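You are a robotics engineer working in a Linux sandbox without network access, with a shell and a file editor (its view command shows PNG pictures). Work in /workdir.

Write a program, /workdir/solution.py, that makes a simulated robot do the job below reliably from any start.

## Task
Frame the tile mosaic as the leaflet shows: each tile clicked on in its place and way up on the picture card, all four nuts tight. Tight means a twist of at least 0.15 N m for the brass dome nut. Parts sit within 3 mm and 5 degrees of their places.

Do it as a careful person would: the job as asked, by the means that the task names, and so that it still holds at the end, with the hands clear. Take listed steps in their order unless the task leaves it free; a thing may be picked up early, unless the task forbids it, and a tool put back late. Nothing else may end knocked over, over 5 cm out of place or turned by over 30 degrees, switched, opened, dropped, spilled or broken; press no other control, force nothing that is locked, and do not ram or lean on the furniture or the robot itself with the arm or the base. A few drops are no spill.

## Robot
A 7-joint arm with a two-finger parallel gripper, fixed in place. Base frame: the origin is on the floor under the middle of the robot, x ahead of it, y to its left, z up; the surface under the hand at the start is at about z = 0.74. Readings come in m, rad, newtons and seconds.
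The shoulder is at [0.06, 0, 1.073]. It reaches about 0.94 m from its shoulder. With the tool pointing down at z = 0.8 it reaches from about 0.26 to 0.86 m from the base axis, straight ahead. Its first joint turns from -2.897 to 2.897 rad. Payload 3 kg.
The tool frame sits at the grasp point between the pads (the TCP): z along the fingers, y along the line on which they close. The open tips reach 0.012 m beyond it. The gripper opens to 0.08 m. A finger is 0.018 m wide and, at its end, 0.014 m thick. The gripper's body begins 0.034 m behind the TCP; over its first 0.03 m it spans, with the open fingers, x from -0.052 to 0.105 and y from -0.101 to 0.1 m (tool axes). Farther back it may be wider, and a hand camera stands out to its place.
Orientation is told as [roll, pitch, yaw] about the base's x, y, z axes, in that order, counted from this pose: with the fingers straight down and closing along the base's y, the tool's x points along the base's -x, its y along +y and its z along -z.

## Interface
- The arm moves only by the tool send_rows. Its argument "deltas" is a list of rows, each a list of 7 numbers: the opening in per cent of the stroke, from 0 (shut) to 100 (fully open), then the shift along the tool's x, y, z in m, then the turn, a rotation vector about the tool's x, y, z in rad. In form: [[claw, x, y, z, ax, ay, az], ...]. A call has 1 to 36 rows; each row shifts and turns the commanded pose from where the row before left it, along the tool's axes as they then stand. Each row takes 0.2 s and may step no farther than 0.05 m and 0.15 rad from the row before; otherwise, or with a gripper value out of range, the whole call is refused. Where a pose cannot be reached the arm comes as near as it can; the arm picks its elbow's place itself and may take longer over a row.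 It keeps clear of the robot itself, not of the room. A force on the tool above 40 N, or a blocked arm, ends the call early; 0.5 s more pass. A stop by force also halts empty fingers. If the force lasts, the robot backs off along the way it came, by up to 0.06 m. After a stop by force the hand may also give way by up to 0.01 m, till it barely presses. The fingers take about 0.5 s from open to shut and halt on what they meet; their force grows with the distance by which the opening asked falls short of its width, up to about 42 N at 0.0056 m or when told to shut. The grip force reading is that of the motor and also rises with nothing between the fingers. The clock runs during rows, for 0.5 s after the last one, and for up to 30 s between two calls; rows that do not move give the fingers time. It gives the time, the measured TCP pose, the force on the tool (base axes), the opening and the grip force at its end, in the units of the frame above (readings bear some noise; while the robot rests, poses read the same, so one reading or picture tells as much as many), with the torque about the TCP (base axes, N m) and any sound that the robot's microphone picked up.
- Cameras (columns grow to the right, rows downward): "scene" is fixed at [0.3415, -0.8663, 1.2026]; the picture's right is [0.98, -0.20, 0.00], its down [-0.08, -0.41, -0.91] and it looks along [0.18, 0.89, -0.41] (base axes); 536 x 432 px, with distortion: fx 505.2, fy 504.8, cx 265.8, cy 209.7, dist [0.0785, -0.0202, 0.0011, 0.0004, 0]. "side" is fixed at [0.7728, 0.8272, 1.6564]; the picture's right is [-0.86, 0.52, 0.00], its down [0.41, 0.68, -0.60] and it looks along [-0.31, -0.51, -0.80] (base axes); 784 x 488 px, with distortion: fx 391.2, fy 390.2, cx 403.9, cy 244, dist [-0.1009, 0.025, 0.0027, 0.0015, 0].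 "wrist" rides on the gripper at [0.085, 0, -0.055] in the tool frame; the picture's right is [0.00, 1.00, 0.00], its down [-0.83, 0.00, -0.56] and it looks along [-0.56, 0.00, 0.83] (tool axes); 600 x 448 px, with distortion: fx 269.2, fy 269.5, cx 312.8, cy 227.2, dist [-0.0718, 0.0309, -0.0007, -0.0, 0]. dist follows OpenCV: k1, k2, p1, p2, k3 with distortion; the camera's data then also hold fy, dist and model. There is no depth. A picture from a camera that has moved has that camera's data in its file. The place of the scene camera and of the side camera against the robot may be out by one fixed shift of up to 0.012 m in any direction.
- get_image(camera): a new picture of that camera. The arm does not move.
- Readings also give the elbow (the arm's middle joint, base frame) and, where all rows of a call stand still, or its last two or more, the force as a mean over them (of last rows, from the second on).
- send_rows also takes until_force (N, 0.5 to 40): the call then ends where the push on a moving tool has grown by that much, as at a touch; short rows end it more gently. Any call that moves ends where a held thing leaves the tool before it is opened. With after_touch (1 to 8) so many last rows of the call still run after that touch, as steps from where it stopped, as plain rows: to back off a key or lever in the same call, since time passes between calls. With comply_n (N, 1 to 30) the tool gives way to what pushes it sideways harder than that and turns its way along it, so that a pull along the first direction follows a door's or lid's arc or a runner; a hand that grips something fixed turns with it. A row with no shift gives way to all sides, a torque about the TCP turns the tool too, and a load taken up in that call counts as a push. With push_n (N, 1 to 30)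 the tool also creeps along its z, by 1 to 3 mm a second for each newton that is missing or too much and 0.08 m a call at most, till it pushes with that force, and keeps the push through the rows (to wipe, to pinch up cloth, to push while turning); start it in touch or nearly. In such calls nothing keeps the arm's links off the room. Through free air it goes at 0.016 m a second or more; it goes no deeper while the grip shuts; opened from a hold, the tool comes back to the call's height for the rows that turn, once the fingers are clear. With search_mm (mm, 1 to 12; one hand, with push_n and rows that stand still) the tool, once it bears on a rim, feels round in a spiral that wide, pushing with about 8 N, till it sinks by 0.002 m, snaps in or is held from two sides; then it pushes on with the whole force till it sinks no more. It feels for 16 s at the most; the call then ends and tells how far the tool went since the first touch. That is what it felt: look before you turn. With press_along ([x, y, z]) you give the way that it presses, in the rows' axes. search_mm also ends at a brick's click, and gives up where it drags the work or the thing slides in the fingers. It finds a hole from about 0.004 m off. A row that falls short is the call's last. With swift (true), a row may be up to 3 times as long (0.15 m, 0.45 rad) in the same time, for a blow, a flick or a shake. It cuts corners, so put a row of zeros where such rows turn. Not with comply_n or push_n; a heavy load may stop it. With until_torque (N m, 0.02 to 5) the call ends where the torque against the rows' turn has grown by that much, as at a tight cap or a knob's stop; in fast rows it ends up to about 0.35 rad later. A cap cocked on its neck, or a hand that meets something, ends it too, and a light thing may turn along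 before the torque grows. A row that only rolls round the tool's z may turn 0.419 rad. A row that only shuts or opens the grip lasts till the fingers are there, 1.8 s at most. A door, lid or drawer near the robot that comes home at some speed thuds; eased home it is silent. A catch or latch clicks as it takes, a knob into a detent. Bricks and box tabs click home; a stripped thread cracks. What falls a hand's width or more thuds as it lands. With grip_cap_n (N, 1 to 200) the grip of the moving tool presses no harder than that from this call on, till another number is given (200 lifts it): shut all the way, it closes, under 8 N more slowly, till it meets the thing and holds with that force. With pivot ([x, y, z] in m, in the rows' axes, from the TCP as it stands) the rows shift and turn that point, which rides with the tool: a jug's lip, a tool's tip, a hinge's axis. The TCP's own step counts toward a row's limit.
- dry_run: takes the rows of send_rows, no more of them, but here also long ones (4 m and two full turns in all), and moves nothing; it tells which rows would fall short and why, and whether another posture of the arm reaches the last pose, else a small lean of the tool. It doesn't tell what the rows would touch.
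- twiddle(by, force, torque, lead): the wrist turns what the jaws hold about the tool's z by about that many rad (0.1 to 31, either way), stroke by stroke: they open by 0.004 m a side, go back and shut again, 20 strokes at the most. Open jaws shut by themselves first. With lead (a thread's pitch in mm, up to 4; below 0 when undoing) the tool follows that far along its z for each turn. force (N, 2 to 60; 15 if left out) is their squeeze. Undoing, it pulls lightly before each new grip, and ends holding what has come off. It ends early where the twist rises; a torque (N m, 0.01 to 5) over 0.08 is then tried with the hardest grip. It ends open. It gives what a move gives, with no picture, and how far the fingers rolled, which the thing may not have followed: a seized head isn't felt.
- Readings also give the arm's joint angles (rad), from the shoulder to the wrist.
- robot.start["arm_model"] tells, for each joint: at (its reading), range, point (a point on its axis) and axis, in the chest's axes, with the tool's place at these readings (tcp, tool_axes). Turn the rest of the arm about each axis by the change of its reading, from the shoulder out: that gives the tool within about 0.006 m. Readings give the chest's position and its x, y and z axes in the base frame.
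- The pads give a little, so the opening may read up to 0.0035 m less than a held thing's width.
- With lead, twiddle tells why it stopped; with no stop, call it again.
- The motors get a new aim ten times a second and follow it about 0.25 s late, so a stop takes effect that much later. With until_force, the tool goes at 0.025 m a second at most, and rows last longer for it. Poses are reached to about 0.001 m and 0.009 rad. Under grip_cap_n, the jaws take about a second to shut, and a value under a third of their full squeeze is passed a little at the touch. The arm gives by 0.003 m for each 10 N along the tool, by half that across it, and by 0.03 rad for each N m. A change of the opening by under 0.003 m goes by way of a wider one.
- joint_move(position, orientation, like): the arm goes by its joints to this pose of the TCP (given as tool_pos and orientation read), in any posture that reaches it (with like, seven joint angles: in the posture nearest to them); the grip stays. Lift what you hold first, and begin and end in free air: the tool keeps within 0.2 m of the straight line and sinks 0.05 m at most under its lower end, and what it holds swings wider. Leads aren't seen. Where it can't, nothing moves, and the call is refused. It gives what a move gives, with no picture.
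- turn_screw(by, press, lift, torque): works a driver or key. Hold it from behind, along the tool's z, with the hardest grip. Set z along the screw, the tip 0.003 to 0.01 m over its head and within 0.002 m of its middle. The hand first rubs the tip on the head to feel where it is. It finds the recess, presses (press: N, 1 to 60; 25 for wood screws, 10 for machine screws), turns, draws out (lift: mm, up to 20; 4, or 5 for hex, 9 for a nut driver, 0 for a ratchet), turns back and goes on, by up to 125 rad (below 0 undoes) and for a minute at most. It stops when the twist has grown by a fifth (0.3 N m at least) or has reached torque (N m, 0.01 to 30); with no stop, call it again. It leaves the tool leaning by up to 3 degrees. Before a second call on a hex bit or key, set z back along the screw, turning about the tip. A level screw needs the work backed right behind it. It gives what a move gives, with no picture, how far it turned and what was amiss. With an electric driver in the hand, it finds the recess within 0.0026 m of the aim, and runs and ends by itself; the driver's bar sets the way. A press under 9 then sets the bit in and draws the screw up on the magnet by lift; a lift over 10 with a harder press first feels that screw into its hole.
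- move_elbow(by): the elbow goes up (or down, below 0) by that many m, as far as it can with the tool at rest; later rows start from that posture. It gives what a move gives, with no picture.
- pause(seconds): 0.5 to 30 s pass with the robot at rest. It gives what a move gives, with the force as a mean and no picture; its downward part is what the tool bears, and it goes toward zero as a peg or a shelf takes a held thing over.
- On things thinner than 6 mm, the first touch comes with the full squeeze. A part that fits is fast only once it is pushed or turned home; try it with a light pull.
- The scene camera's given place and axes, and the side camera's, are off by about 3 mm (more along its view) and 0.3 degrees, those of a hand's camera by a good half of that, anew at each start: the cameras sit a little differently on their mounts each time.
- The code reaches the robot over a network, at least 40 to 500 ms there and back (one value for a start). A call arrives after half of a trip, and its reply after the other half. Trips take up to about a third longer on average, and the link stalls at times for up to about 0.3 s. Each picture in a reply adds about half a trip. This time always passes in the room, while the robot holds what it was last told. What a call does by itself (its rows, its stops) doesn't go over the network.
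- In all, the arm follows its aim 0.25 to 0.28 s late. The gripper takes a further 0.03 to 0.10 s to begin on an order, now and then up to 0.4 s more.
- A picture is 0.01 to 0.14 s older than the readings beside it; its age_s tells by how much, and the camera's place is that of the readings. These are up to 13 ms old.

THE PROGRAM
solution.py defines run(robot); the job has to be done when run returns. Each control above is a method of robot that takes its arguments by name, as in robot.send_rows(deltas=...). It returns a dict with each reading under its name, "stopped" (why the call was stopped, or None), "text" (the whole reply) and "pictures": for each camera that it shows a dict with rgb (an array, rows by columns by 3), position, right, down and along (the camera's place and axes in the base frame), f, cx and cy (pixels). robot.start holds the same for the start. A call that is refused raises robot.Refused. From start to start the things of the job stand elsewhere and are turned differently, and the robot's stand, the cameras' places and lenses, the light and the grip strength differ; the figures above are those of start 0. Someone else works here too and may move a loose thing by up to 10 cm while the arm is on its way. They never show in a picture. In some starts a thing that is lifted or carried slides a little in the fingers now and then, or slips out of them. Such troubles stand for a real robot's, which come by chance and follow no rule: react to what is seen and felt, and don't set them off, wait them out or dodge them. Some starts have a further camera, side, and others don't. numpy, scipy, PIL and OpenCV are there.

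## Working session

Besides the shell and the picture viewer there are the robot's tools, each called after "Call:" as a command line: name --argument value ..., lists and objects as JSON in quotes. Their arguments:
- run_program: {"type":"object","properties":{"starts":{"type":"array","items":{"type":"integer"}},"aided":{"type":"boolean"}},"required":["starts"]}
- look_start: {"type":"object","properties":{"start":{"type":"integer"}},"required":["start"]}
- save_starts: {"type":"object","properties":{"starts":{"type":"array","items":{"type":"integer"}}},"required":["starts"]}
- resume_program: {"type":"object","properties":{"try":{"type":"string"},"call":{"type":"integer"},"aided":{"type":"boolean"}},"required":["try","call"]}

Start 0 reads:
t: 0.0
tool_pos: [0.3767, 0.171, 1.002]
orientation: [0.0, 0.0, 0.0]
force: [0.0, 0.2, -0.9]
moment: [-0.02, -0.01, 0.0]
width: 0.0801
grip_force: 0.0
joint angles: [0.468, -0.492, 0.028, 2.754, 0.017, 0.88, 0.482]
elbow: [-0.0105, -0.0346, 1.3922]
chest position: [0.0002, 0.0002, 1.0731]
chest axes: [[1.0, 0.0, 0.0], [0.0, 1.0, 0.0], [0.0, 0.0, 1.0]]
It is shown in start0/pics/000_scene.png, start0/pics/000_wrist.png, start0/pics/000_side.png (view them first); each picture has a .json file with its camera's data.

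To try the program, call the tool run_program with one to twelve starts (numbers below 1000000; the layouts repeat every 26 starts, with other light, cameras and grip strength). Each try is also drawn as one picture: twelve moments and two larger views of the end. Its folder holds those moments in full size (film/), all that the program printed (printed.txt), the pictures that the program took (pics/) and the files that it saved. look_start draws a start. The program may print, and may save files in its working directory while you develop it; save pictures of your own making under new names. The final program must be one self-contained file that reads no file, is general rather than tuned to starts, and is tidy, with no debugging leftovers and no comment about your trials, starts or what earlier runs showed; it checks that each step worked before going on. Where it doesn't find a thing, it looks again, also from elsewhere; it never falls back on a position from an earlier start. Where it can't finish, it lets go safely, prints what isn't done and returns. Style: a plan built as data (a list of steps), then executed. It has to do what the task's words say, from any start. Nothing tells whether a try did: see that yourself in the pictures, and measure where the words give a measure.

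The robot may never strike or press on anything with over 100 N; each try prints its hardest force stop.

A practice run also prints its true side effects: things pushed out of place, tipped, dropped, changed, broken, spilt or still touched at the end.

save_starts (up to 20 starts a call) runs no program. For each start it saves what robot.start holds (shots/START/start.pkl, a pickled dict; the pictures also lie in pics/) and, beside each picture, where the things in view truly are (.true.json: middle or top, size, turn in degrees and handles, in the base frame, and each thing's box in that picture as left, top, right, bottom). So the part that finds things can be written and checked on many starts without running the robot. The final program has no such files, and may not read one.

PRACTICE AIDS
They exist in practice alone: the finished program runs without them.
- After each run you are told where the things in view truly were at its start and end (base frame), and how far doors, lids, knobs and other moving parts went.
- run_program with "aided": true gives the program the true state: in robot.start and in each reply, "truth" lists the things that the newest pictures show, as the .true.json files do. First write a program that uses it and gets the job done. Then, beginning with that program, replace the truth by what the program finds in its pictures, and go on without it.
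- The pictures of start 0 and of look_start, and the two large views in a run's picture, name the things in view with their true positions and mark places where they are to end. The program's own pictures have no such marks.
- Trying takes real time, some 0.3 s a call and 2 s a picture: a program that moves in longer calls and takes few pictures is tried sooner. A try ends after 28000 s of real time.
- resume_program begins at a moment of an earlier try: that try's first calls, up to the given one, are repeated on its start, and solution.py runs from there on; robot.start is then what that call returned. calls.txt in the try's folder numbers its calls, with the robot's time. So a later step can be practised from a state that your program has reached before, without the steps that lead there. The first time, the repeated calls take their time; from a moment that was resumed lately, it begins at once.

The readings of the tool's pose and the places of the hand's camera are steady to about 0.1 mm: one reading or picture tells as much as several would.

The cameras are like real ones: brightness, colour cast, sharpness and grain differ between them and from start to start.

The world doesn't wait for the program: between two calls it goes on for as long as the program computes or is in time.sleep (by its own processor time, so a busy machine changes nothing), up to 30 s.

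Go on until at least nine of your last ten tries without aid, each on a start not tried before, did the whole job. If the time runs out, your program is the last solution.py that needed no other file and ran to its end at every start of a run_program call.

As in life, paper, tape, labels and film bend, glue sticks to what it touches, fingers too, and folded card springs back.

```bash
cd /workdir; ls -laR . | head -50; for f in start0/pics/*.json; do echo $f; cat $f; echo; done; nproc; python3 -c "import cv2, scipy, numpy; print(cv2.__version__, scipy.__version__, numpy.__version__)"; pip list 2>/dev/null
```

```text
.:
total 16
drwxr-xr-x  4 agent agent 4096 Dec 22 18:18 .
drwxr-xr-x 22 root  root  4096 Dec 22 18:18 ..
drwxr-xr-x  2 agent agent 4096 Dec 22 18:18 pics
drwxr-xr-x  3 agent agent 4096 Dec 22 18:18 start0

./pics:
total 8
drwxr-xr-x 2 agent agent 4096 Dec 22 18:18 .
drwxr-xr-x 4 agent agent 4096 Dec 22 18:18 ..

./start0:
total 12
drwxr-xr-x 3 agent agent 4096 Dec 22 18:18 .
drwxr-xr-x 4 agent agent 4096 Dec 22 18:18 ..
drwxr-xr-x 2 agent agent 4096 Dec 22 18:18 pics

./start0/pics:
total 1176
drwxr-xr-x 2 agent agent   4096 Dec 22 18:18 .
drwxr-xr-x 3 agent agent   4096 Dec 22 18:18 ..
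-rw-r--r-- 1 agent agent    275 Jan  1  1970 000_scene.json
-rw-r--r-- 1 agent agent 328234 Jan  1  1970 000_scene.png
-rw-r--r-- 1 agent agent    269 Jan  1  1970 000_side.json
-rw-r--r-- 1 agent agent 508462 Jan  1  1970 000_side.png
-rw-r--r-- 1 agent agent    271 Jan  1  1970 000_wrist.json
-rw-r--r-- 1 agent agent 338475 Jan  1  1970 000_wrist.png
start0/pics/000_scene.json
{"position": [0.3415, -0.8663, 1.2026], "right": [0.9807, -0.1955, 0.0], "down": [-0.081, -0.4062, -0.9102], "along": [0.178, 0.8926, -0.4142], "f": 505.2, "cx": 265.8, "cy": 209.7, "fy": 504.8, "dist": [0.0785, -0.0202, 0.0011, 0.0004, 0], "model": "radial", "age_s": 0.108}
start0/pics/000_side.json
{"position": [0.7728, 0.8272, 1.6564], "right": [-0.8551, 0.5184, 0.0], "down": [0.4147, 0.6841, -0.6], "along": [-0.3111, -0.5131, -0.8], "f": 391.2, "cx": 403.9, "cy": 244.0, "fy": 390.2, "dist": [-0.1009, 0.025, 0.0027, 0.0015, 0], "model": "radial", "age_s": 0.121}
start0/pics/000_wrist.json
{"position": [0.2908, 0.1719, 1.0571], "right": [0.0005, 1.0, 0.0001], "down": [0.827, -0.0005, 0.5621], "along": [0.5621, -0.0002, -0.827], "f": 269.2, "cx": 312.8, "cy": 227.2, "fy": 269.5, "dist": [-0.0718, 0.0309, -0.0007, -0.0, 0], "model": "radial", "age_s": 0.134}
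2
4.12.0 1.16.1 2.3.5
```

View /workdir/start0/pics/000_scene.png

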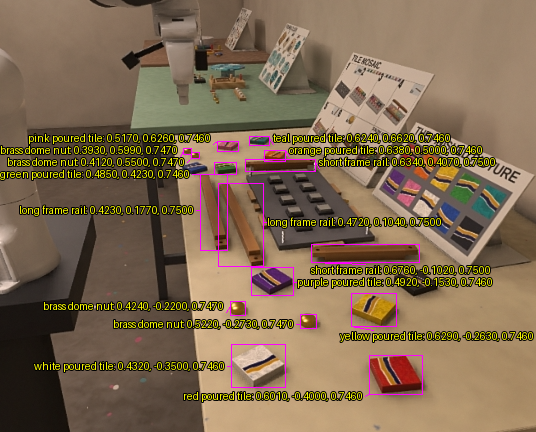

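View /workdir/start0/pics/000_wrist.png

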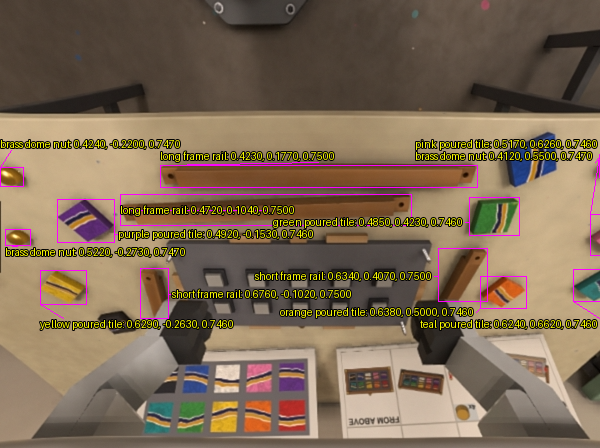

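View /workdir/start0/pics/000_side.png

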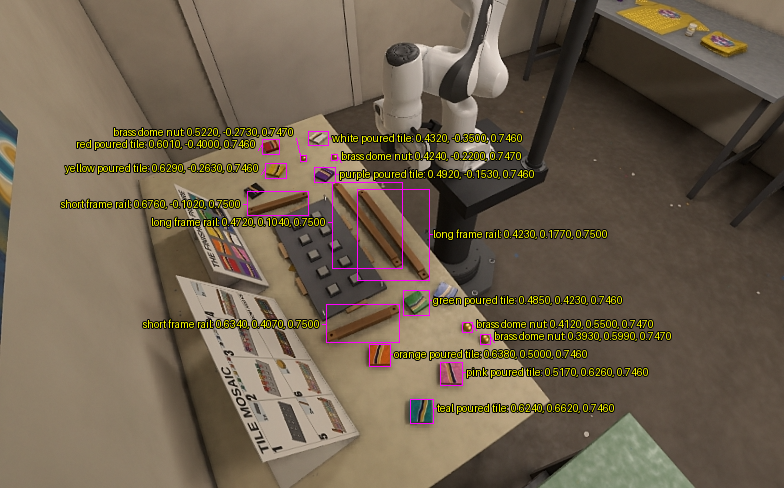

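Call:
save_starts --starts '[0,1,2,3,4,5,6,7,8,9,10,11,12,13,14,15,16,17,18,19]'

```text
shots/0: start.pkl, pics/000_scene.true.json, pics/000_wrist.true.json, pics/000_side.true.json
shots/1: start.pkl, pics/000_scene.true.json, pics/000_wrist.true.json, pics/000_side.true.json
shots/2: start.pkl, pics/000_scene.true.json, pics/000_wrist.true.json, pics/000_side.true.json
shots/3: start.pkl, pics/000_scene.true.json, pics/000_wrist.true.json, pics/000_side.true.json
shots/4: start.pkl, pics/000_scene.true.json, pics/000_wrist.true.json, pics/000_side.true.json
shots/5: start.pkl, pics/000_scene.true.json, pics/000_wrist.true.json, pics/000_side.true.json
shots/6: start.pkl, pics/000_scene.true.json, pics/000_wrist.true.json, pics/000_side.true.json
shots/7: start.pkl, pics/000_scene.true.json, pics/000_wrist.true.json, pics/000_side.true.json
shots/8: start.pkl, pics/000_scene.true.json, pics/000_wrist.true.json, pics/000_side.true.json
shots/9: start.pkl, pics/000_scene.true.json, pics/000_wrist.true.json, pics/000_side.true.json
shots/10: start.pkl, pics/000_scene.true.json, pics/000_wrist.true.json, pics/000_side.true.json
shots/11: start.pkl, pics/000_scene.true.json, pics/000_wrist.true.json, pics/000_side.true.json
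shots/12: start.pkl, pics/000_scene.true.json, pics/000_wrist.true.json, pics/000_side.true.json
shots/13: start.pkl, pics/000_scene.true.json, pics/000_wrist.true.json, pics/000_side.true.json
shots/14: start.pkl, pics/000_scene.true.json, pics/000_wrist.true.json, pics/000_side.true.json
shots/15: start.pkl, pics/000_scene.true.json, pics/000_wrist.true.json, pics/000_side.true.json
shots/16: start.pkl, pics/000_scene.true.json, pics/000_wrist.true.json, pics/000_side.true.json
shots/17: start.pkl, pics/000_scene.true.json, pics/000_wrist.true.json, pics/000_side.true.json
shots/18: start.pkl, pics/000_scene.true.json, pics/000_wrist.true.json, pics/000_side.true.json
shots/19: start.pkl, pics/000_scene.true.json, pics/000_wrist.true.json, pics/000_side.true.json
```

Call:
save_starts --starts '[20,21,22,23,24,25]'

```text
shots/20: start.pkl, pics/000_scene.true.json, pics/000_wrist.true.json, pics/000_side.true.json
shots/21: start.pkl, pics/000_scene.true.json, pics/000_wrist.true.json, pics/000_side.true.json
shots/22: start.pkl, pics/000_scene.true.json, pics/000_wrist.true.json, pics/000_side.true.json
shots/23: start.pkl, pics/000_scene.true.json, pics/000_wrist.true.json, pics/000_side.true.json
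shots/24: start.pkl, pics/000_scene.true.json, pics/000_wrist.true.json, pics/000_side.true.json
shots/25: start.pkl, pics/000_scene.true.json, pics/000_wrist.true.json, pics/000_side.true.json
```

```bash
cd /workdir; ls -R shots/0; cat shots/0/pics/000_side.true.json; python3 -c "
import pickle
s=pickle.load(open('shots/0/start.pkl','rb'))
for k,v in s.items():
    if k!='pictures': print(k,':',v)
for k,v in s['pictures'].items(): print(k,{a:(b if a!='rgb' else b.shape) for a,b in v.items()})
"
```

```text
shots/0:
pics
start.pkl

shots/0/pics:
000_scene.json
000_scene.png
000_scene.true.json
000_side.json
000_side.png
000_side.true.json
000_wrist.json
000_wrist.png
000_wrist.true.json
{"time_s": 0.0, "things": [{"name": "long frame rail", "centre": [0.423, 0.177, 0.75], "size": [0.39, 0.022, 0.02], "yaw": -90.0, "tilt": 0, "foot_top_z": [0.74, 0.76], "box": [357, 189, 429, 280]}, {"name": "short frame rail", "centre": [0.634, 0.407, 0.75], "size": [0.192, 0.022, 0.02], "yaw": -6.0, "tilt": 0, "foot_top_z": [0.74, 0.76], "box": [326, 304, 399, 342]}, {"name": "long frame rail", "centre": [0.472, 0.104, 0.75], "size": [0.39, 0.022, 0.02], "yaw": -88.0, "tilt": 0, "foot_top_z": [0.74, 0.76], "box": [332, 182, 402, 268]}, {"name": "short frame rail", "centre": [0.676, -0.102, 0.75], "size": [0.192, 0.022, 0.02], "yaw": -8.0, "tilt": 0, "foot_top_z": [0.74, 0.76], "box": [247, 191, 308, 215]}, {"name": "brass dome nut", "centre": [0.393, 0.599, 0.747], "size": [0.022, 0.022, 0.015], "yaw": -141.0, "tilt": 0, "foot_top_z": [0.74, 0.755], "box": [480, 334, 490, 344]}, {"name": "brass dome nut", "centre": [0.412, 0.55, 0.747], "size": [0.022, 0.022, 0.015], "yaw": 152.0, "tilt": 0, "foot_top_z": [0.74, 0.755], "box": [462, 322, 472, 332]}, {"name": "brass dome nut", "centre":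 [0.424, -0.22, 0.747], "size": [0.022, 0.022, 0.015], "yaw": 51.0, "tilt": 0, "foot_top_z": [0.74, 0.755], "box": [331, 154, 337, 160]}, {"name": "brass dome nut", "centre": [0.522, -0.273, 0.747], "size": [0.022, 0.022, 0.015], "yaw": -130.0, "tilt": 0, "foot_top_z": [0.74, 0.755], "box": [300, 155, 306, 161]}, {"name": "red poured tile", "centre": [0.601, -0.4, 0.746], "size": [0.05, 0.05, 0.012], "yaw": 86.0, "tilt": 0, "foot_top_z": [0.74, 0.752], "box": [262, 139, 279, 154]}, {"name": "orange poured tile", "centre": [0.638, 0.5, 0.746], "size": [0.05, 0.05, 0.012], "yaw": 60.0, "tilt": 0, "foot_top_z": [0.74, 0.752], "box": [369, 344, 390, 366]}, {"name": "yellow poured tile", "centre": [0.629, -0.263, 0.746], "size": [0.05, 0.05, 0.012], "yaw": -139.0, "tilt": 0, "foot_top_z": [0.74, 0.752], "box": [265, 163, 286, 178]}, {"name": "green poured tile", "centre": [0.485, 0.423, 0.746], "size": [0.05, 0.05, 0.012], "yaw": 4.0, "tilt": 0, "foot_top_z": [0.74, 0.752], "box": [403, 290, 429, 315]}, {"name": "teal poured tile", "centre": [0.624, 0.662, 0.746], "size": [0.05, 0.05, 0.012], "yaw": 58.0, "tilt": 0, "foot_top_z": [0.74, 0.752], "box": [410, 399, 433, 423]}, {"name": "purple poured tile", "centre": [0.492, -0.153, 0.746], "size": [0.05, 0.05, 0.012], "yaw": -62.0, "tilt": 0, "foot_top_z": [0.74, 0.752], "box": [314, 167, 335, 182]}, {"name": "pink poured tile", "centre": [0.517, 0.626, 0.746], "size": [0.05, 0.05, 0.012], "yaw": -124.0, "tilt": 0, "foot_top_z": [0.74, 0.752], "box": [440, 362, 462, 385]}, {"name": "white poured tile", "centre": [0.432, -0.35, 0.746], "size": [0.05, 0.05, 0.012], "yaw": -155.0, "tilt": 0, "foot_top_z": [0.74, 0.752], "box": [308, 131, 328, 145]}]}stopped : None
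text : t: 0.0
tool_pos: [0.3767, 0.171, 1.002]
orientation: [0.0, 0.0, 0.0]
force: [0.0, 0.2, -0.9]
moment: [-0.02, -0.01, 0.0]
width: 0.0801
grip_force: 0.0
joint angles: [0.468, -0.492, 0.028, 2.754, 0.017, 0.88, 0.482]
elbow: [-0.0105, -0.0346, 1.3922]
chest position: [0.0002, 0.0002, 1.0731]
chest axes: [[1.0, 0.0, 0.0], [0.0, 1.0, 0.0], [0.0, 0.0, 1.0]]
t : 0.0
tool_pos : [0.3767, 0.171, 1.002]
orientation : [0.0, 0.0, 0.0]
force : [0.0, 0.2, -0.9]
moment : [-0.02, -0.01, 0.0]
width : 0.0801
grip_force : 0.0
joint angles : [0.468, -0.492, 0.028, 2.754, 0.017, 0.88, 0.482]
elbow : [-0.0105, -0.0346, 1.3922]
chest position : [0.0002, 0.0002, 1.0731]
chest axes : [[1.0, 0.0, 0.0], [0.0, 1.0, 0.0], [0.0, 0.0, 1.0]]
arm_model : {'at': [0.46845, -0.49148, 0.02775, 2.75413, 0.0171, 0.87877, 0.48223], 'range': [[-2.86234, 2.86234], [-1.72788, 1.72788], [-2.86234, 2.86234], [0.10472, 3.03687], [-2.86234, 2.86234], [-0.57596, 3.12414], [-3.64774, 2.07694]], 'point': [[0.06, 0.0, 0.0], [0.06, 0.0, 0.0], [-0.073, -0.0673, 0.2786], [-0.0092, -0.0325, 0.3175], [0.2987, 0.1303, 0.136], [0.2987, 0.1303, 0.136], [0.3767, 0.1711, 0.029]], 'axis': [[0.0, 0.0, 1.0], [-0.4516, 0.8922, 0.0], [-0.421, -0.2131, 0.8817], [-0.4732, 0.8808, -0.0131], [0.6822, 0.3571, -0.638], [-0.4637, 0.886, 0.0], [0.0, 0.0, -1.0]], 'slides': [False, False, False, False, False, False, False], 'tcp': [0.3767, 0.1711, -0.071], 'tool_axes': [[-1.0, 0.0, 0.0], [0.0, 1.0, 0.0], [0.0, 0.0, -1.0]]}
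scene {'position': array([ 0.3415, -0.8663,  1.2026]), 'right': array([ 0.9807, -0.1955,  0.    ]), 'down': array([-0.081 , -0.4062, -0.9102]), 'along': array([ 0.178 ,  0.8926, -0.4142]), 'f': 505.2, 'cx': 265.8, 'cy': 209.7, 'fy': 504.8, 'dist': array([ 0.0785, -0.0202,  0.0011,  0.0004,  0.    ]), 'model': 'radial', 'age_s': 0.108, 'rgb': (432, 536, 3)}
wrist {'position': array([0.2908, 0.1719, 1.0571]), 'right': array([5.e-04, 1.e+00, 1.e-04]), 'down': array([ 8.270e-01, -5.000e-04,  5.621e-01]), 'along': array([ 5.621e-01, -2.000e-04, -8.270e-01]), 'f': 269.2, 'cx': 312.8, 'cy': 227.2, 'fy': 269.5, 'dist': array([-0.0718,  0.0309, -0.0007, -0.    ,  0.    ]), 'model': 'radial', 'age_s': 0.134, 'rgb': (448, 600, 3)}
side {'position': array([0.7728, 0.8272, 1.6564]), 'right': array([-0.8551,  0.5184,  0.    ]), 'down': array([ 0.4147,  0.6841, -0.6   ]), 'along': array([-0.3111, -0.5131, -0.8   ]), 'f': 391.2, 'cx': 403.9, 'cy': 244.0, 'fy': 390.2, 'dist': array([-0.1009,  0.025 ,  0.0027,  0.0015,  0.    ]), 'model': 'radial', 'age_s': 0.121, 'rgb': (488, 784, 3)}
```

```bash
cd /workdir; cat > montage.py <<'E'
import sys, cv2, numpy as np
def montage(files, cols, out, scale=1.0, labels=None):
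    ims=[cv2.imread(f) for f in files]
    h=max(i.shape[0] for i in ims); w=max(i.shape[1] for i in ims)
    rows=(len(ims)+cols-1)//cols
    M=np.zeros((rows*h,cols*w,3),np.uint8)
    for k,i in enumerate(ims):
        i=i.copy()
        cv2.putText(i,str(labels[k] if labels else files[k])[-30:],(5,18),0,0.6,(0,255,255),1)
        M[k//cols*h:k//cols*h+i.shape[0],k%cols*w:k%cols*w+i.shape[1]]=i
    if scale!=1: M=cv2.resize(M,None,fx=scale,fy=scale,interpolation=cv2.INTER_AREA if scale<1 else cv2.INTER_CUBIC)
    cv2.imwrite(out,M)
if __name__=='__main__':
    montage(sys.argv[4:],int(sys.argv[2]),sys.argv[1],float(sys.argv[3]))
E
mkdir -p v; python3 montage.py v/m1.png 3 1 shots/{0,1,2,3,4,5,6,7,8}/pics/000_wrist.png;  python3 montage.py v/m2.png 3 1 shots/{0,1,2,3,4,5,6,7,8}/pics/000_scene.png
python3 - <<'E'
import json,glob,pickle
for s in range(26):
    st=pickle.load(open(f'shots/{s}/start.pkl','rb'))
    names={}
    for f in glob.glob(f'shots/{s}/pics/*.true.json'):
        for t in json.load(open(f))['things']:
            names[(t['name'],tuple(t['centre']))]=t
    import numpy as np
    P=np.array([k[1] for k in names])
    print(s,st['tool_pos'],len(names),P.min(0),P.max(0),{k:(v['rgb'].shape[:2],v['f']) for k,v in st['pictures'].items()},st['chest position'])
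    if s==0: print(set(k[0] for k in names))
E
```

```text
0 [0.3767, 0.171, 1.002] 16 [ 0.393 -0.4    0.746] [0.676 0.662 0.75 ] {'scene': ((432, 536), 505.2), 'wrist': ((448, 600), 269.2), 'side': ((488, 784), 391.2)} [0.0002, 0.0002, 1.0731]
{'purple poured tile', 'brass dome nut', 'red poured tile', 'pink poured tile', 'teal poured tile', 'green poured tile', 'white poured tile', 'long frame rail', 'short frame rail', 'orange poured tile', 'yellow poured tile'}
1 [0.3108, 0.4169, 1.037] 16 [ 0.291 -0.419  0.746] [0.66  0.512 0.75 ] {'scene': ((432, 536), 419.8), 'wrist': ((448, 600), 269.2), 'side': ((488, 784), 501.4)} [0.0001, -0.0001, 1.0731]
2 [0.3072, -0.451, 1.001] 16 [ 0.057 -0.731  0.746] [0.844 0.037 0.75 ] {'scene': ((432, 536), 585.6), 'wrist': ((448, 600), 269.2), 'side': ((488, 784), 566.8)} [0.0001, -0.0001, 1.0729]
3 [0.4042, -0.2684, 1.0805] 16 [ 0.108 -0.801  0.746] [0.791 0.045 0.75 ] {'scene': ((432, 536), 566.4), 'wrist': ((448, 600), 269.2), 'side': ((488, 784), 424.5)} [0.0003, -0.0, 1.0731]
4 [0.4312, 0.2415, 1.0334] 16 [ 0.333 -0.414  0.746] [0.687 0.606 0.75 ] {'scene': ((432, 536), 567.4), 'wrist': ((448, 600), 269.2), 'side': ((488, 784), 618.5)} [-0.0001, 0.0, 1.073]
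5 [0.2529, 0.364, 1.0466] 16 [ 0.161 -0.09   0.746] [0.935 0.743 0.75 ] {'scene': ((432, 536), 585.6), 'wrist': ((448, 600), 269.2), 'side': ((488, 784), 618.5)} [0.0, 0.0002, 1.0729]
6 [0.4277, -0.0309, 1.0312] 16 [ 0.403 -0.404  0.746] [0.767 0.61  0.75 ] {'scene': ((432, 536), 427.1), 'wrist': ((448, 600), 269.2), 'side': ((488, 784), 618.5)} [-0.0, 0.0001, 1.0732]
7 [0.4851, -0.0134, 1.0396] 16 [ 0.068 -0.764  0.746] [ 0.827 -0.012  0.75 ] {'scene': ((432, 536), 391.5), 'wrist': ((448, 600), 269.2), 'side': ((488, 784), 555.1)} [0.0001, 0.0001, 1.0732]
8 [0.4209, 0.3444, 1.0242] 16 [ 0.372 -0.419  0.746] [0.702 0.623 0.75 ] {'scene': ((432, 536), 511.5), 'wrist': ((448, 600), 269.2), 'side': ((488, 784), 504.0)} [0.0002, 0.0001, 1.0729]
9 [0.3542, -0.2451, 1.0833] 16 [ 0.002 -0.703  0.746] [0.864 0.177 0.75 ] {'scene': ((432, 536), 465.2), 'wrist': ((448, 600), 269.2), 'side': ((488, 784), 581.7)} [-0.0001, 0.0, 1.073]
10 [0.1061, 0.5493, 0.9926] 16 [ 0.182 -0.155  0.746] [0.911 0.695 0.75 ] {'scene': ((432, 536), 466.5), 'wrist': ((448, 600), 269.2), 'side': ((488, 784), 442.1)} [-0.0002, 0.0001, 1.073]
11 [0.3948, -0.2662, 1.0291] 16 [ 0.027 -0.806  0.746] [0.867 0.117 0.75 ] {'scene': ((432, 536), 564.3), 'wrist': ((448, 600), 269.2), 'side': ((488, 784), 538.6)} [0.0001, 0.0001, 1.0731]
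12 [0.3608, 0.4281, 1.0225] 16 [-0.014 -0.01   0.746] [0.699 0.818 0.75 ] {'scene': ((432, 536), 457.8), 'wrist': ((448, 600), 269.2), 'side': ((488, 784), 618.5)} [0.0001, -0.0001, 1.0731]
13 [0.4902, 0.0975, 1.0002] 16 [ 0.05  -0.078  0.746] [0.864 0.72  0.75 ] {'scene': ((432, 536), 394.9), 'wrist': ((448, 600), 269.2), 'side': ((488, 784), 618.5)} [-0.0001, 0.0, 1.073]
14 [0.4221, -0.0859, 1.0043] 16 [ 0.355 -0.374  0.746] [0.699 0.641 0.75 ] {'scene': ((432, 536), 547.0), 'wrist': ((448, 600), 269.2), 'side': ((488, 784), 520.4)} [-0.0001, -0.0001, 1.073]
15 [0.4061, 0.2658, 0.9879] 16 [ 0.46  -0.399  0.746] [0.795 0.636 0.75 ] {'scene': ((432, 536), 337.8), 'wrist': ((448, 600), 269.2), 'side': ((488, 784), 504.2)} [0.0, -0.0001, 1.0729]
16 [-0.0029, 0.4439, 1.0725] 16 [-0.002 -0.017  0.746] [0.865 0.791 0.75 ] {'scene': ((432, 536), 475.1), 'wrist': ((448, 600), 269.2), 'side': ((488, 784), 609.9)} [-0.0001, 0.0001, 1.073]
17 [0.1294, 0.5177, 0.9785] 16 [-0.079 -0.009  0.746] [0.678 0.764 0.75 ] {'scene': ((432, 536), 431.7), 'wrist': ((448, 600), 269.2), 'side': ((488, 784), 618.5)} [0.0002, 0.0, 1.0729]
18 [0.3551, 0.433, 1.0613] 16 [ 0.425 -0.44   0.746] [0.814 0.588 0.75 ] {'scene': ((432, 536), 557.6), 'wrist': ((448, 600), 269.2), 'side': ((488, 784), 578.4)} [-0.0002, 0.0001, 1.073]
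19 [0.1478, 0.3446, 1.0504] 16 [-0.001 -0.043  0.746] [0.825 0.766 0.75 ] {'scene': ((432, 536), 448.6), 'wrist': ((448, 600), 269.2), 'side': ((488, 784), 618.5)} [0.0002, 0.0001, 1.0731]
20 [0.4419, 0.299, 1.028] 16 [ 0.379 -0.399  0.746] [0.7  0.65 0.75] {'scene': ((432, 536), 509.2), 'wrist': ((448, 600), 269.2), 'side': ((488, 784), 421.2)} [0.0, 0.0002, 1.073]
21 [-0.0229, 0.4355, 0.995] 16 [ 0.003 -0.034  0.746] [0.874 0.681 0.75 ] {'scene': ((432, 536), 575.1), 'wrist': ((448, 600), 269.2), 'side': ((488, 784), 618.5)} [-0.0, -0.0, 1.0729]
22 [0.4704, -0.1188, 1.0117] 16 [ 0.097 -0.704  0.746] [0.809 0.109 0.75 ] {'scene': ((432, 536), 415.4), 'wrist': ((448, 600), 269.2), 'side': ((488, 784), 618.5)} [0.0001, -0.0001, 1.0729]
23 [0.2765, 0.4828, 0.9886] 16 [ 0.396 -0.319  0.746] [0.747 0.665 0.75 ] {'scene': ((432, 536), 488.6), 'wrist': ((448, 600), 269.2), 'side': ((488, 784), 532.8)} [-0.0001, -0.0003, 1.073]
24 [0.4347, 0.2147, 1.0642] 16 [ 0.285 -0.213  0.746] [0.681 0.731 0.75 ] {'scene': ((432, 536), 453.4), 'wrist': ((448, 600), 269.2), 'side': ((488, 784), 516.6)} [-0.0001, -0.0002, 1.0731]
25 [0.465, 0.1724, 1.0826] 16 [ 0.342 -0.366  0.746] [0.629 0.681 0.75 ] {'scene': ((432, 536), 404.7), 'wrist': ((448, 600), 269.2), 'side': ((488, 784), 614.0)} [0.0, 0.0, 1.0729]
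```

View /workdir/v/m1.png

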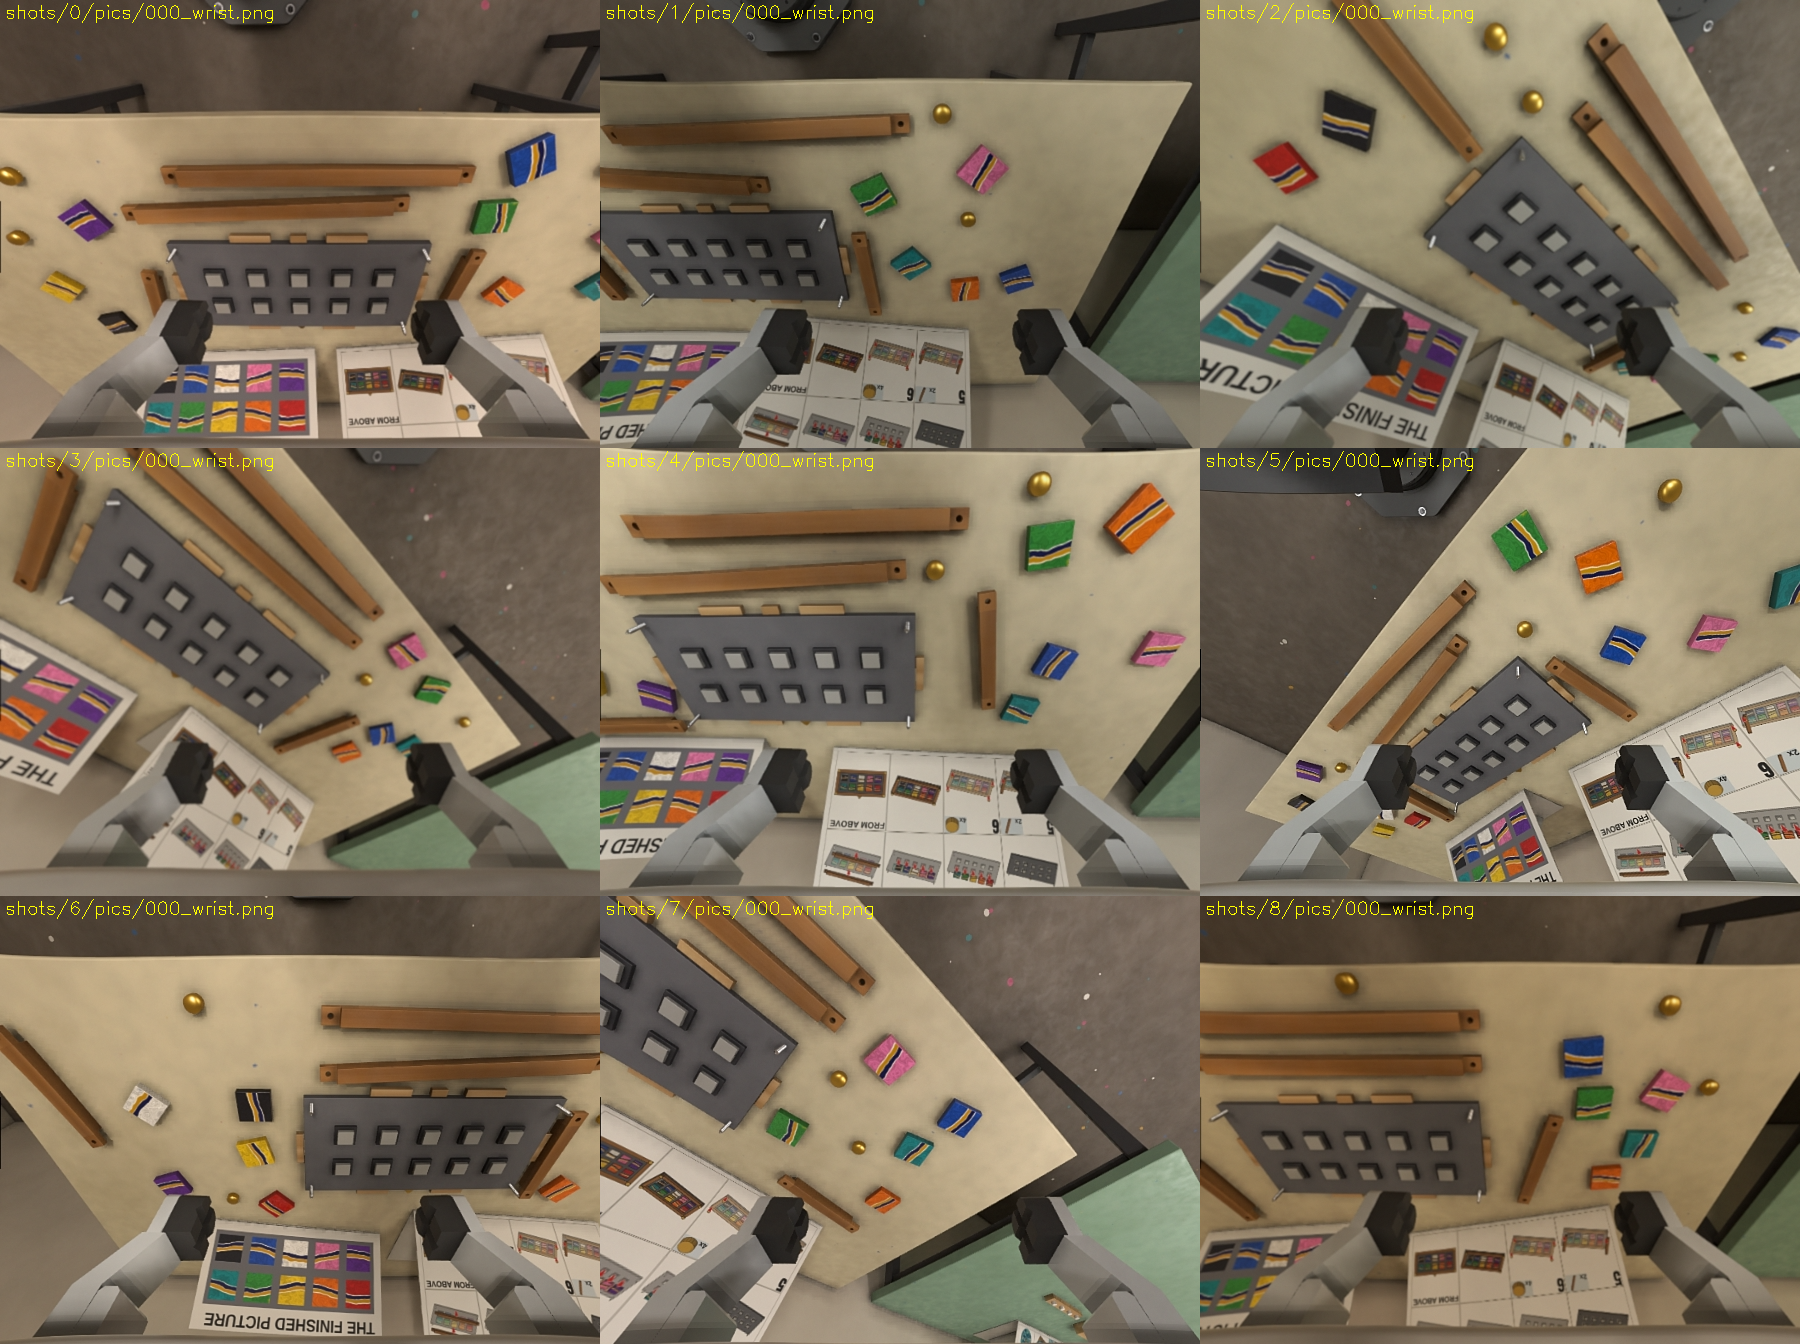

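View /workdir/v/m2.png

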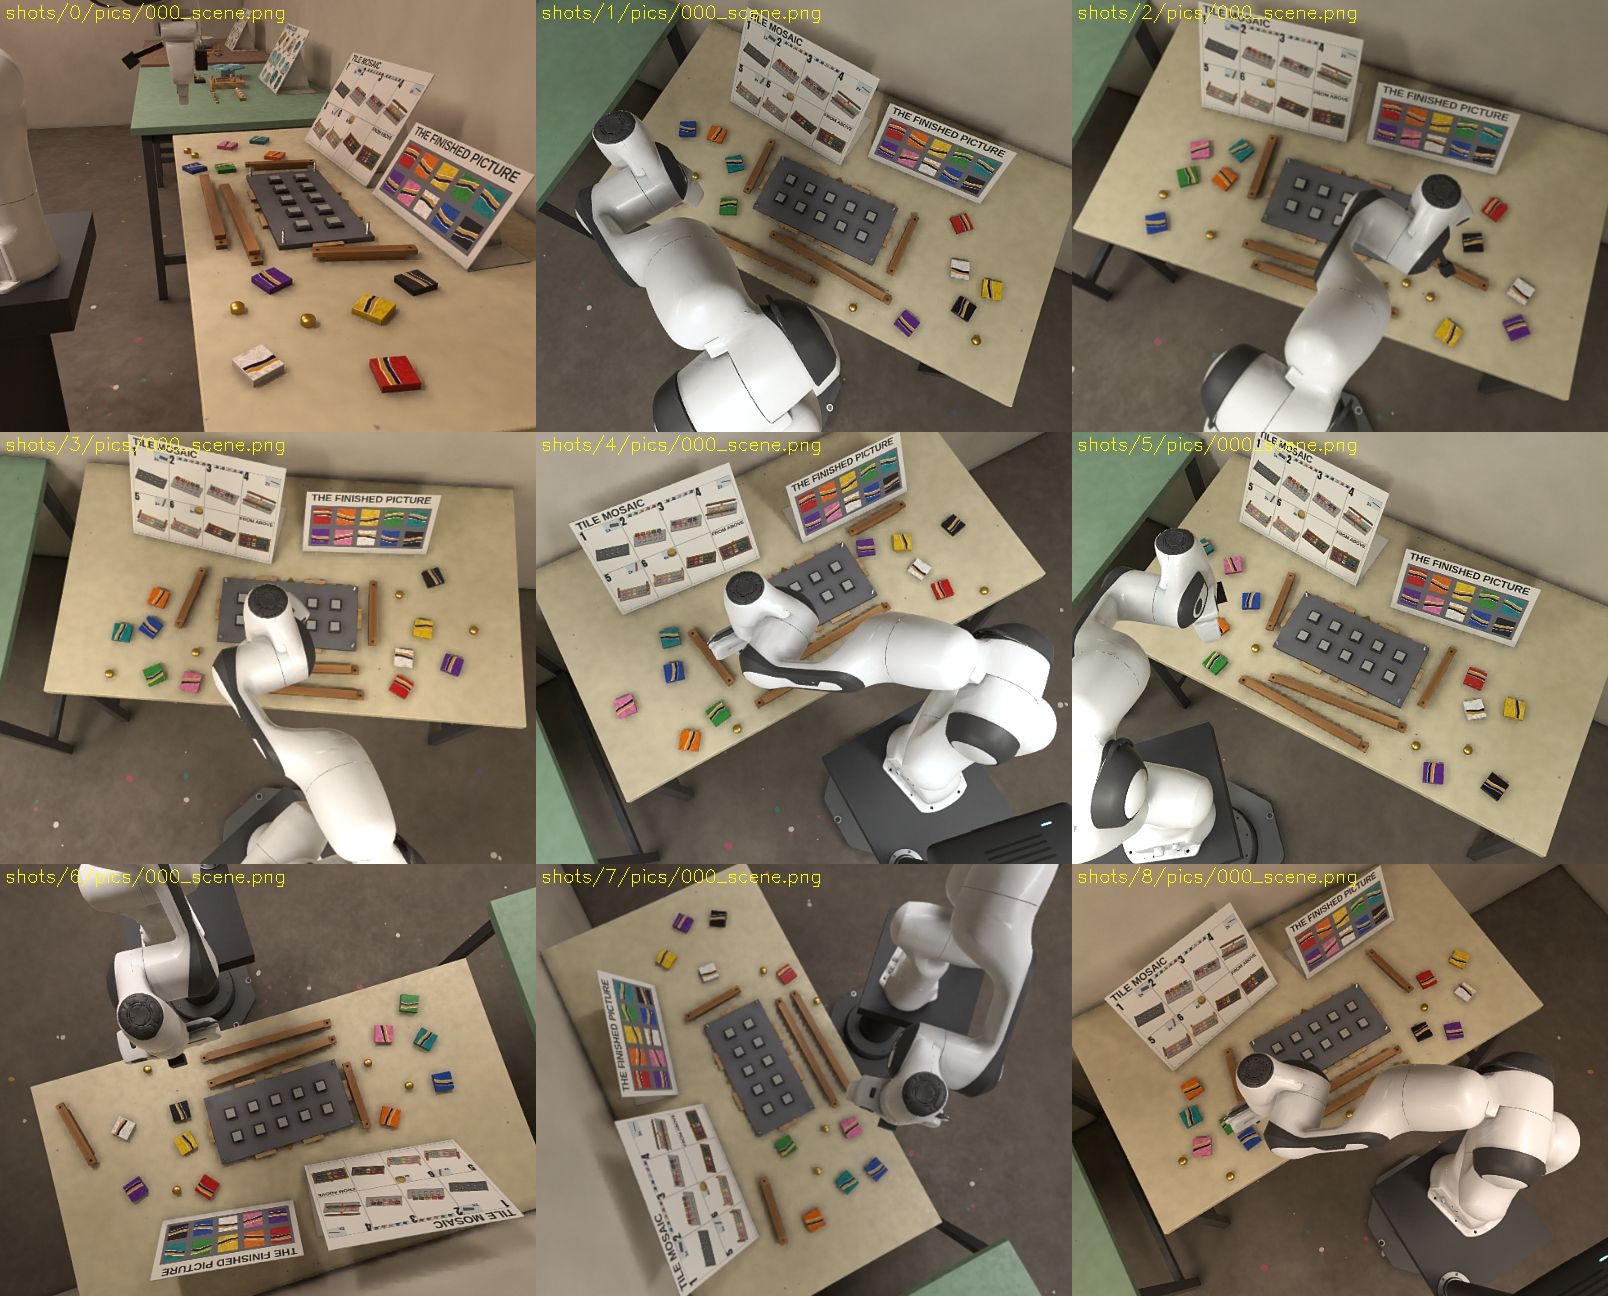

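```bash
cd /workdir; cat > lib.py <<'E'
import numpy as np, cv2, pickle, json
from scipy.spatial.transform import Rotation as Rot
R0=np.diag([-1.,1,-1])
def rpy2R(o): return Rot.from_euler('xyz',o).as_matrix()@R0
def R2rpy(R): return Rot.from_matrix(R@R0).as_euler('xyz')
def camR(c): 
    M=np.array([c['right'],c['down'],c['along']],float)
    u,s,vt=np.linalg.svd(M); return u@vt
def K(c): return np.array([[c['f'],0,c['cx']],[0,c.get('fy',c['f']),c['cy']],[0,0,1.]])
def project(c,P):
    P=np.asarray(P,float); q=(P-np.array(c['position']))@camR(c).T
    x=q[...,0]/q[...,2]; y=q[...,1]/q[...,2]
    k1,k2,p1,p2,k3=c.get('dist',[0]*5); r=x*x+y*y; s=1+r*(k1+r*(k2+r*k3))
    return np.stack([c['f']*(x*s+2*p1*x*y+p2*(r+2*x*x))+c['cx'],c.get('fy',c['f'])*(y*s+p1*(r+2*y*y)+2*p2*x*y)+c['cy']],-1)
def ray(c,uv):
    p=cv2.undistortPointsIter(np.array(uv,float).reshape(-1,1,2),K(c),np.array(c.get('dist',[0]*5),float),None,None,(3,50,1e-9)).reshape(-1,2)
    d=np.c_[p,np.ones(len(p))]@camR(c); return d/np.linalg.norm(d,axis=1)[:,None]
def onz(c,uv,z):
    d=ray(c,uv); o=np.array(c['position']); return o+d*((z-o[2])/d[:,2])[:,None]
def tri(obs):
    A=np.zeros((3,3));b=np.zeros(3)
    for c,uv in obs:
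        d=ray(c,uv)[0]; M=np.eye(3)-np.outer(d,d); A+=M; b+=M@np.array(c['position'])
    return np.linalg.solve(A,b)
def load(p):
    c=json.load(open(p+'.json')); c['rgb']=cv2.imread(p+'.png')[...,::-1].copy(); return c
def save(n,rgb,s=1):
    if s!=1: rgb=cv2.resize(rgb,None,fx=s,fy=s,interpolation=cv2.INTER_CUBIC)
    cv2.imwrite(n,rgb[...,::-1] if rgb.ndim==3 else rgb)
def ortho(c,o,ex,ey,w,h,res):
    u,v=np.meshgrid((np.arange(int(w/res))-int(w/res)/2+.5)*res,(np.arange(int(h/res))-int(h/res)/2+.5)*res)
    P=np.array(o)+u[...,None]*np.array(ex)+v[...,None]*np.array(ey)
    uv=project(c,P).astype(np.float32)
    return cv2.remap(c['rgb'],uv[...,0],uv[...,1],cv2.INTER_CUBIC)
E
python3 - <<'E'
from lib import *
sc=load('shots/0/pics/000_scene'); si=load('shots/0/pics/000_side')
# leaflet corners
for a,b in [((352,53),(265,461)),((433,77),(177,276)),((368,187),(270,297)),((303,151),(360,435)),((416,119),(211,287)),((534,153),(175,184)),((470,271),(241,214)),((376,200),(267,284))]:
    print(tri([(sc,a),(si,b)]))
E
```

```text
[0.91172304 0.64989514 0.99679525]
[0.95536995 0.23253899 0.99489691]
[0.81351471 0.20852298 0.74256028]
[0.76460996 0.62847417 0.70420315]
[0.91877737 0.21968011 0.90141956]
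[ 0.92788021 -0.15255337  0.93041556]
[ 0.82026836 -0.16983613  0.72301213]
[0.80998225 0.15503249 0.73043156]
```

```bash
cd /workdir; cat > ex_head.py <<'E'
import numpy as np, cv2, pickle, json, time
from scipy.spatial.transform import Rotation as Rot
R0=np.diag([-1.,1,-1])
def rpy2R(o): return Rot.from_euler('xyz',o).as_matrix()@R0
def R2rpy(R): return Rot.from_matrix(R@R0).as_euler('xyz')
class Arm:
    def __init__(s,robot):
        s.r=robot; s.last=robot.start; s.claw=100
    @property
    def p(s): return np.array(s.last['tool_pos'])
    @property
    def R(s): return rpy2R(s.last['orientation'])
    def rows(s,p,R,step=0.045,astep=0.14):
        dp=np.array(p)-s.p; rv=Rot.from_matrix(s.R.T@R).as_rotvec()
        n=max(1,int(np.ceil(max(np.linalg.norm(dp)/step,np.linalg.norm(rv)/astep))))
        rows=[];Rc=s.R
        for i in range(n):
            rows.append([s.claw,*map(float,Rc.T@dp/n),*map(float,rv/n)]); Rc=Rc@Rot.from_rotvec(rv/n).as_matrix()
        return rows
    def show(s,tag=''):
        l=s.last
        print(tag,'t',l['t'],'p',l['tool_pos'],'o',l['orientation'],'F',l['force'],'M',l['moment'],'w',l['width'],'g',l['grip_force'],'stop',l['stopped'],'pics',list(l.get('pictures',{})))
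    def go(s,p,R=None,step=0.045,astep=0.14,**kw):
        if R is None: R=s.R
        rows=s.rows(p,R,step,astep)
        for i in range(0,len(rows),36):
            s.last=s.r.send_rows(deltas=rows[i:i+36],**kw)
        s.show('go %s'%np.round(p,4))
        return s.last
    def grip(s,w,**kw):
        s.claw=float(np.clip(w/0.08*100,0,100))
        s.last=s.r.send_rows(deltas=[[s.claw,0,0,0,0,0,0]],**kw); s.show('grip')
    def pic(s,cam='wrist'):
        r=s.r.get_image(camera=cam); return r['pictures'][cam]
    def camgo(s,c,R):
        return s.go(np.array(c)-R@np.array([0.085,0,-0.055]),R)
E
cat ex_head.py > solution.py; cat >> solution.py <<'E'
def run(robot):
    a=Arm(robot)
    a.go([0.5,0.3,1.0],R0); print(a.last['text']); print(a.last.keys())
    r=robot.get_image(camera='wrist'); print(r['text']); print(r.keys())
    n=np.array([-0.86,-0.09,0.5]); ex=np.array([0.104,-0.995,0]); up=np.cross(n,ex); up*=np.sign(up[2])
    c=np.array([0.86,0.43,0.87])
    R=rpy2R([0,-0.55,0.1])
    a.camgo(c+0.27*n,R); a.pic()
    for u,v in [(-0.14,0.05),(-0.05,0.05),(0.05,0.05),(0.14,0.05),(0.14,-0.06),(0.05,-0.06),(-0.05,-0.06),(-0.14,-0.06)]:
        a.camgo(c+0.135*n+u*ex+v*up,R); a.pic()
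    a.camgo(c+0.27*n,R)
    c=np.array([0.87,0.0,0.83]); n=np.array([-0.86,0,0.5])
    R=rpy2R([0,-0.55,0.0])
    a.camgo(c+0.22*n,R); a.pic()
    for v in (0.09,0,-0.09):
        a.camgo(c+0.15*n+[0,v,0],R); a.pic()
    a.go([0.55,0.14,0.95],R0); a.pic()
    R=rpy2R([0,0.55,0.0])
    a.camgo([0.6,0.14,1.0],R); a.pic()
    a.camgo([0.6,0.27,0.92],R); a.pic()
    a.camgo([0.45,0.3,0.9],R); a.pic()
E
```

```text
(no output)
```

Call:
run_program --starts '[0]'

```text
start 0: the program ran to its end; ended at 33 s after 37 calls; force stops 0; side effects: none; picture: runs/003_start0/film.png
truly, at the start (base frame, m): long frame rail middle [0.423, 0.177, 0.75], turned -90.0 degrees; short frame rail middle [0.634, 0.407, 0.75], turned -6.0 degrees; long frame rail middle [0.472, 0.104, 0.75], turned -88.0 degrees; short frame rail middle [0.676, -0.102, 0.75], turned -8.0 degrees; brass dome nut middle [0.393, 0.599, 0.747], turned -141.0 degrees; brass dome nut middle [0.412, 0.55, 0.747], turned 152.0 degrees; brass dome nut middle [0.424, -0.22, 0.747], turned 51.0 degrees; brass dome nut middle [0.522, -0.273, 0.747], turned -130.0 degrees; red poured tile middle [0.601, -0.4, 0.746], turned 86.0 degrees; orange poured tile middle [0.638, 0.5, 0.746], turned 60.0 degrees; yellow poured tile middle [0.629, -0.263, 0.746], turned -139.0 degrees; green poured tile middle [0.485, 0.423, 0.746], turned 4.0 degrees; teal poured tile middle [0.624, 0.662, 0.746], turned 58.0 degrees; purple poured tile middle [0.492, -0.153, 0.746], turned -62.0 degrees; pink poured tile middle [0.517, 0.626, 0.746], turned -124.0 degrees; white poured tile middle [0.432, -0.35, 0.746], turned -155.0 degrees
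truly, at the end (base frame, m): long frame rail middle [0.423, 0.177, 0.75], turned -90.0 degrees; short frame rail middle [0.634, 0.407, 0.75], turned -6.0 degrees; long frame rail middle [0.472, 0.104, 0.75], turned -88.0 degrees; short frame rail middle [0.676, -0.102, 0.75], turned -8.0 degrees; brass dome nut middle [0.393, 0.599, 0.747], turned -141.0 degrees; brass dome nut middle [0.412, 0.55, 0.747], turned 152.0 degrees; brass dome nut middle [0.424, -0.22, 0.747], turned 51.0 degrees; brass dome nut middle [0.522, -0.273, 0.747], turned -130.0 degrees; red poured tile middle [0.601, -0.4, 0.746], turned 86.0 degrees; orange poured tile middle [0.638, 0.5, 0.746], turned 60.0 degrees; yellow poured tile middle [0.629, -0.263, 0.746], turned -139.0 degrees; green poured tile middle [0.485, 0.423, 0.746], turned 4.0 degrees; teal poured tile middle [0.624, 0.662, 0.746], turned 58.0 degrees; purple poured tile middle [0.492, -0.153, 0.746], turned -62.0 degrees; pink poured tile middle [0.517, 0.626, 0.746], turned -124.0 degrees; white poured tile middle [0.432, -0.35, 0.746], turned -155.0 degrees
 0.9783] t 6.5 p [0.7977, 0.498, 0.9885] o [0.004, -0.555, 0.093] F [0.0, 0.3, -0.3] M [0.01, -0.02, 0.0] w 0.0801 g 0.0 stop None pics []
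go [0.8747 0.3808 0.9783] t 8.2 p [0.8722, 0.3796, 0.9797] o [0.002, -0.552, 0.101] F [-0.2, 0.6, -0.9] M [0.04, -0.04, -0.01] w 0.0801 g 0.0 stop None pics []
go [0.884  0.2913 0.9783] t 9.5 p [0.8856, 0.2924, 0.9776] o [0.003, -0.548, 0.103] F [0.2, 1.2, -0.5] M [-0.04, 0.0, 0.0] w 0.0801 g 0.0 stop None pics []
go [0.8293 0.2855 0.8831] t 11.0 p [0.8298, 0.2877, 0.8833] o [-0.007, -0.551, 0.107] F [-0.2, -0.4, 0.6] M [-0.03, 0.02, 0.02] w 0.0801 g 0.0 stop None pics []
go [0.82   0.3751 0.8831] t 13.0 p [0.8229, 0.3744, 0.8841] o [0.004, -0.55, 0.094] F [0.2, 0.8, 0.2] M [0.02, 0.07, 0.03] w 0.0801 g 0.0 stop None pics []
go [0.8096 0.4746 0.8831] t 14.4 p [0.8073, 0.4734, 0.8836] o [0.002, -0.548, 0.094] F [1.1, 0.1, 1.1] M [0.0, 0.03, 0.0] w 0.0801 g 0.1 stop None pics []
go [0.8002 0.5641 0.8831] t 15.7 p [0.8041, 0.4882, 0.8819] o [-0.002, -0.548, 0.1] F [0.9, 0.8, 0.7] M [0.01, -0.01, -0.01] w 0.0801 g 0.2 stop None pics []
go [0.7285 0.4158 1.0025] t 17.9 p [0.729, 0.4146, 1.0034] o [0.0, -0.55, 0.1] F [-0.4, -0.8, 0.6] M [-0.02, 0.04, 0.01] w 0.0801 g 0.1 stop None pics []
go [0.782  0.     0.9375] t 20.5 p [0.783, 0.0019, 0.9371] o [0.003, -0.552, -0.002] F [0.1, 0.3, -0.3] M [-0.05, 0.01, -0.04] w 0.0801 g 0.1 stop None pics []
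go [0.8422 0.09   0.9025] t 22.0 p [0.8399, 0.0898, 0.9004] o [0.0, -0.552, -0.002] F [-0.5, 0.7, 0.6] M [-0.01, 0.03, 0.0] w 0.0801 g 0.1 stop None pics []
go [0.8422 0.     0.9025] t 23.2 p [0.8426, 0.0015, 0.9036] o [0.002, -0.543, 0.004] F [0.6, 0.0, 0.1] M [-0.01, 0.01, -0.04] w 0.0801 g 0.0 stop None pics []
go [ 0.8422 -0.09    0.9025] t 24.6 p [0.844, -0.0922, 0.901] o [0.0, -0.552, 0.005] F [1.5, 1.6, 1.0] M [-0.07, -0.03, -0.04] w 0.0801 g 0.0 stop None pics []
go [0.55 0.14 0.95] t 27.2 p [0.551, 0.1402, 0.9504] o [-0.005, -0.007, -0.009] F [0.5, -0.8, 0.1] M [0.03, 0.01, 0.04] w 0.0801 g 0.1 stop None pics []
go [0.6437 0.14   0.9087] t 29.6 p [0.6455, 0.1421, 0.9087] o [0.006, 0.559, 0.007] F [-0.2, 0.2, -0.6] M [-0.03, -0.02, 0.01] w 0.0801 g 0.1 stop None pics []
go [0.6437 0.27   0.8287] t 31.1 p [0.6419, 0.27, 0.8295] o [-0.009, 0.55, -0.004] F [-0.5, 0.4, 0.5] M [0.05, 0.04, -0.01] w 0.0801 g 0.1 stop None pics []
go [0.4937 0.3    0.8087] t 32.7 p [0.494, 0.2997, 0.8047] o [0.002, 0.546, 0.002] F [0.3, 0.6, 0.6] M [0.0, -0.03, 0.03] w 0.0801 g 0.0 stop None pics []
```

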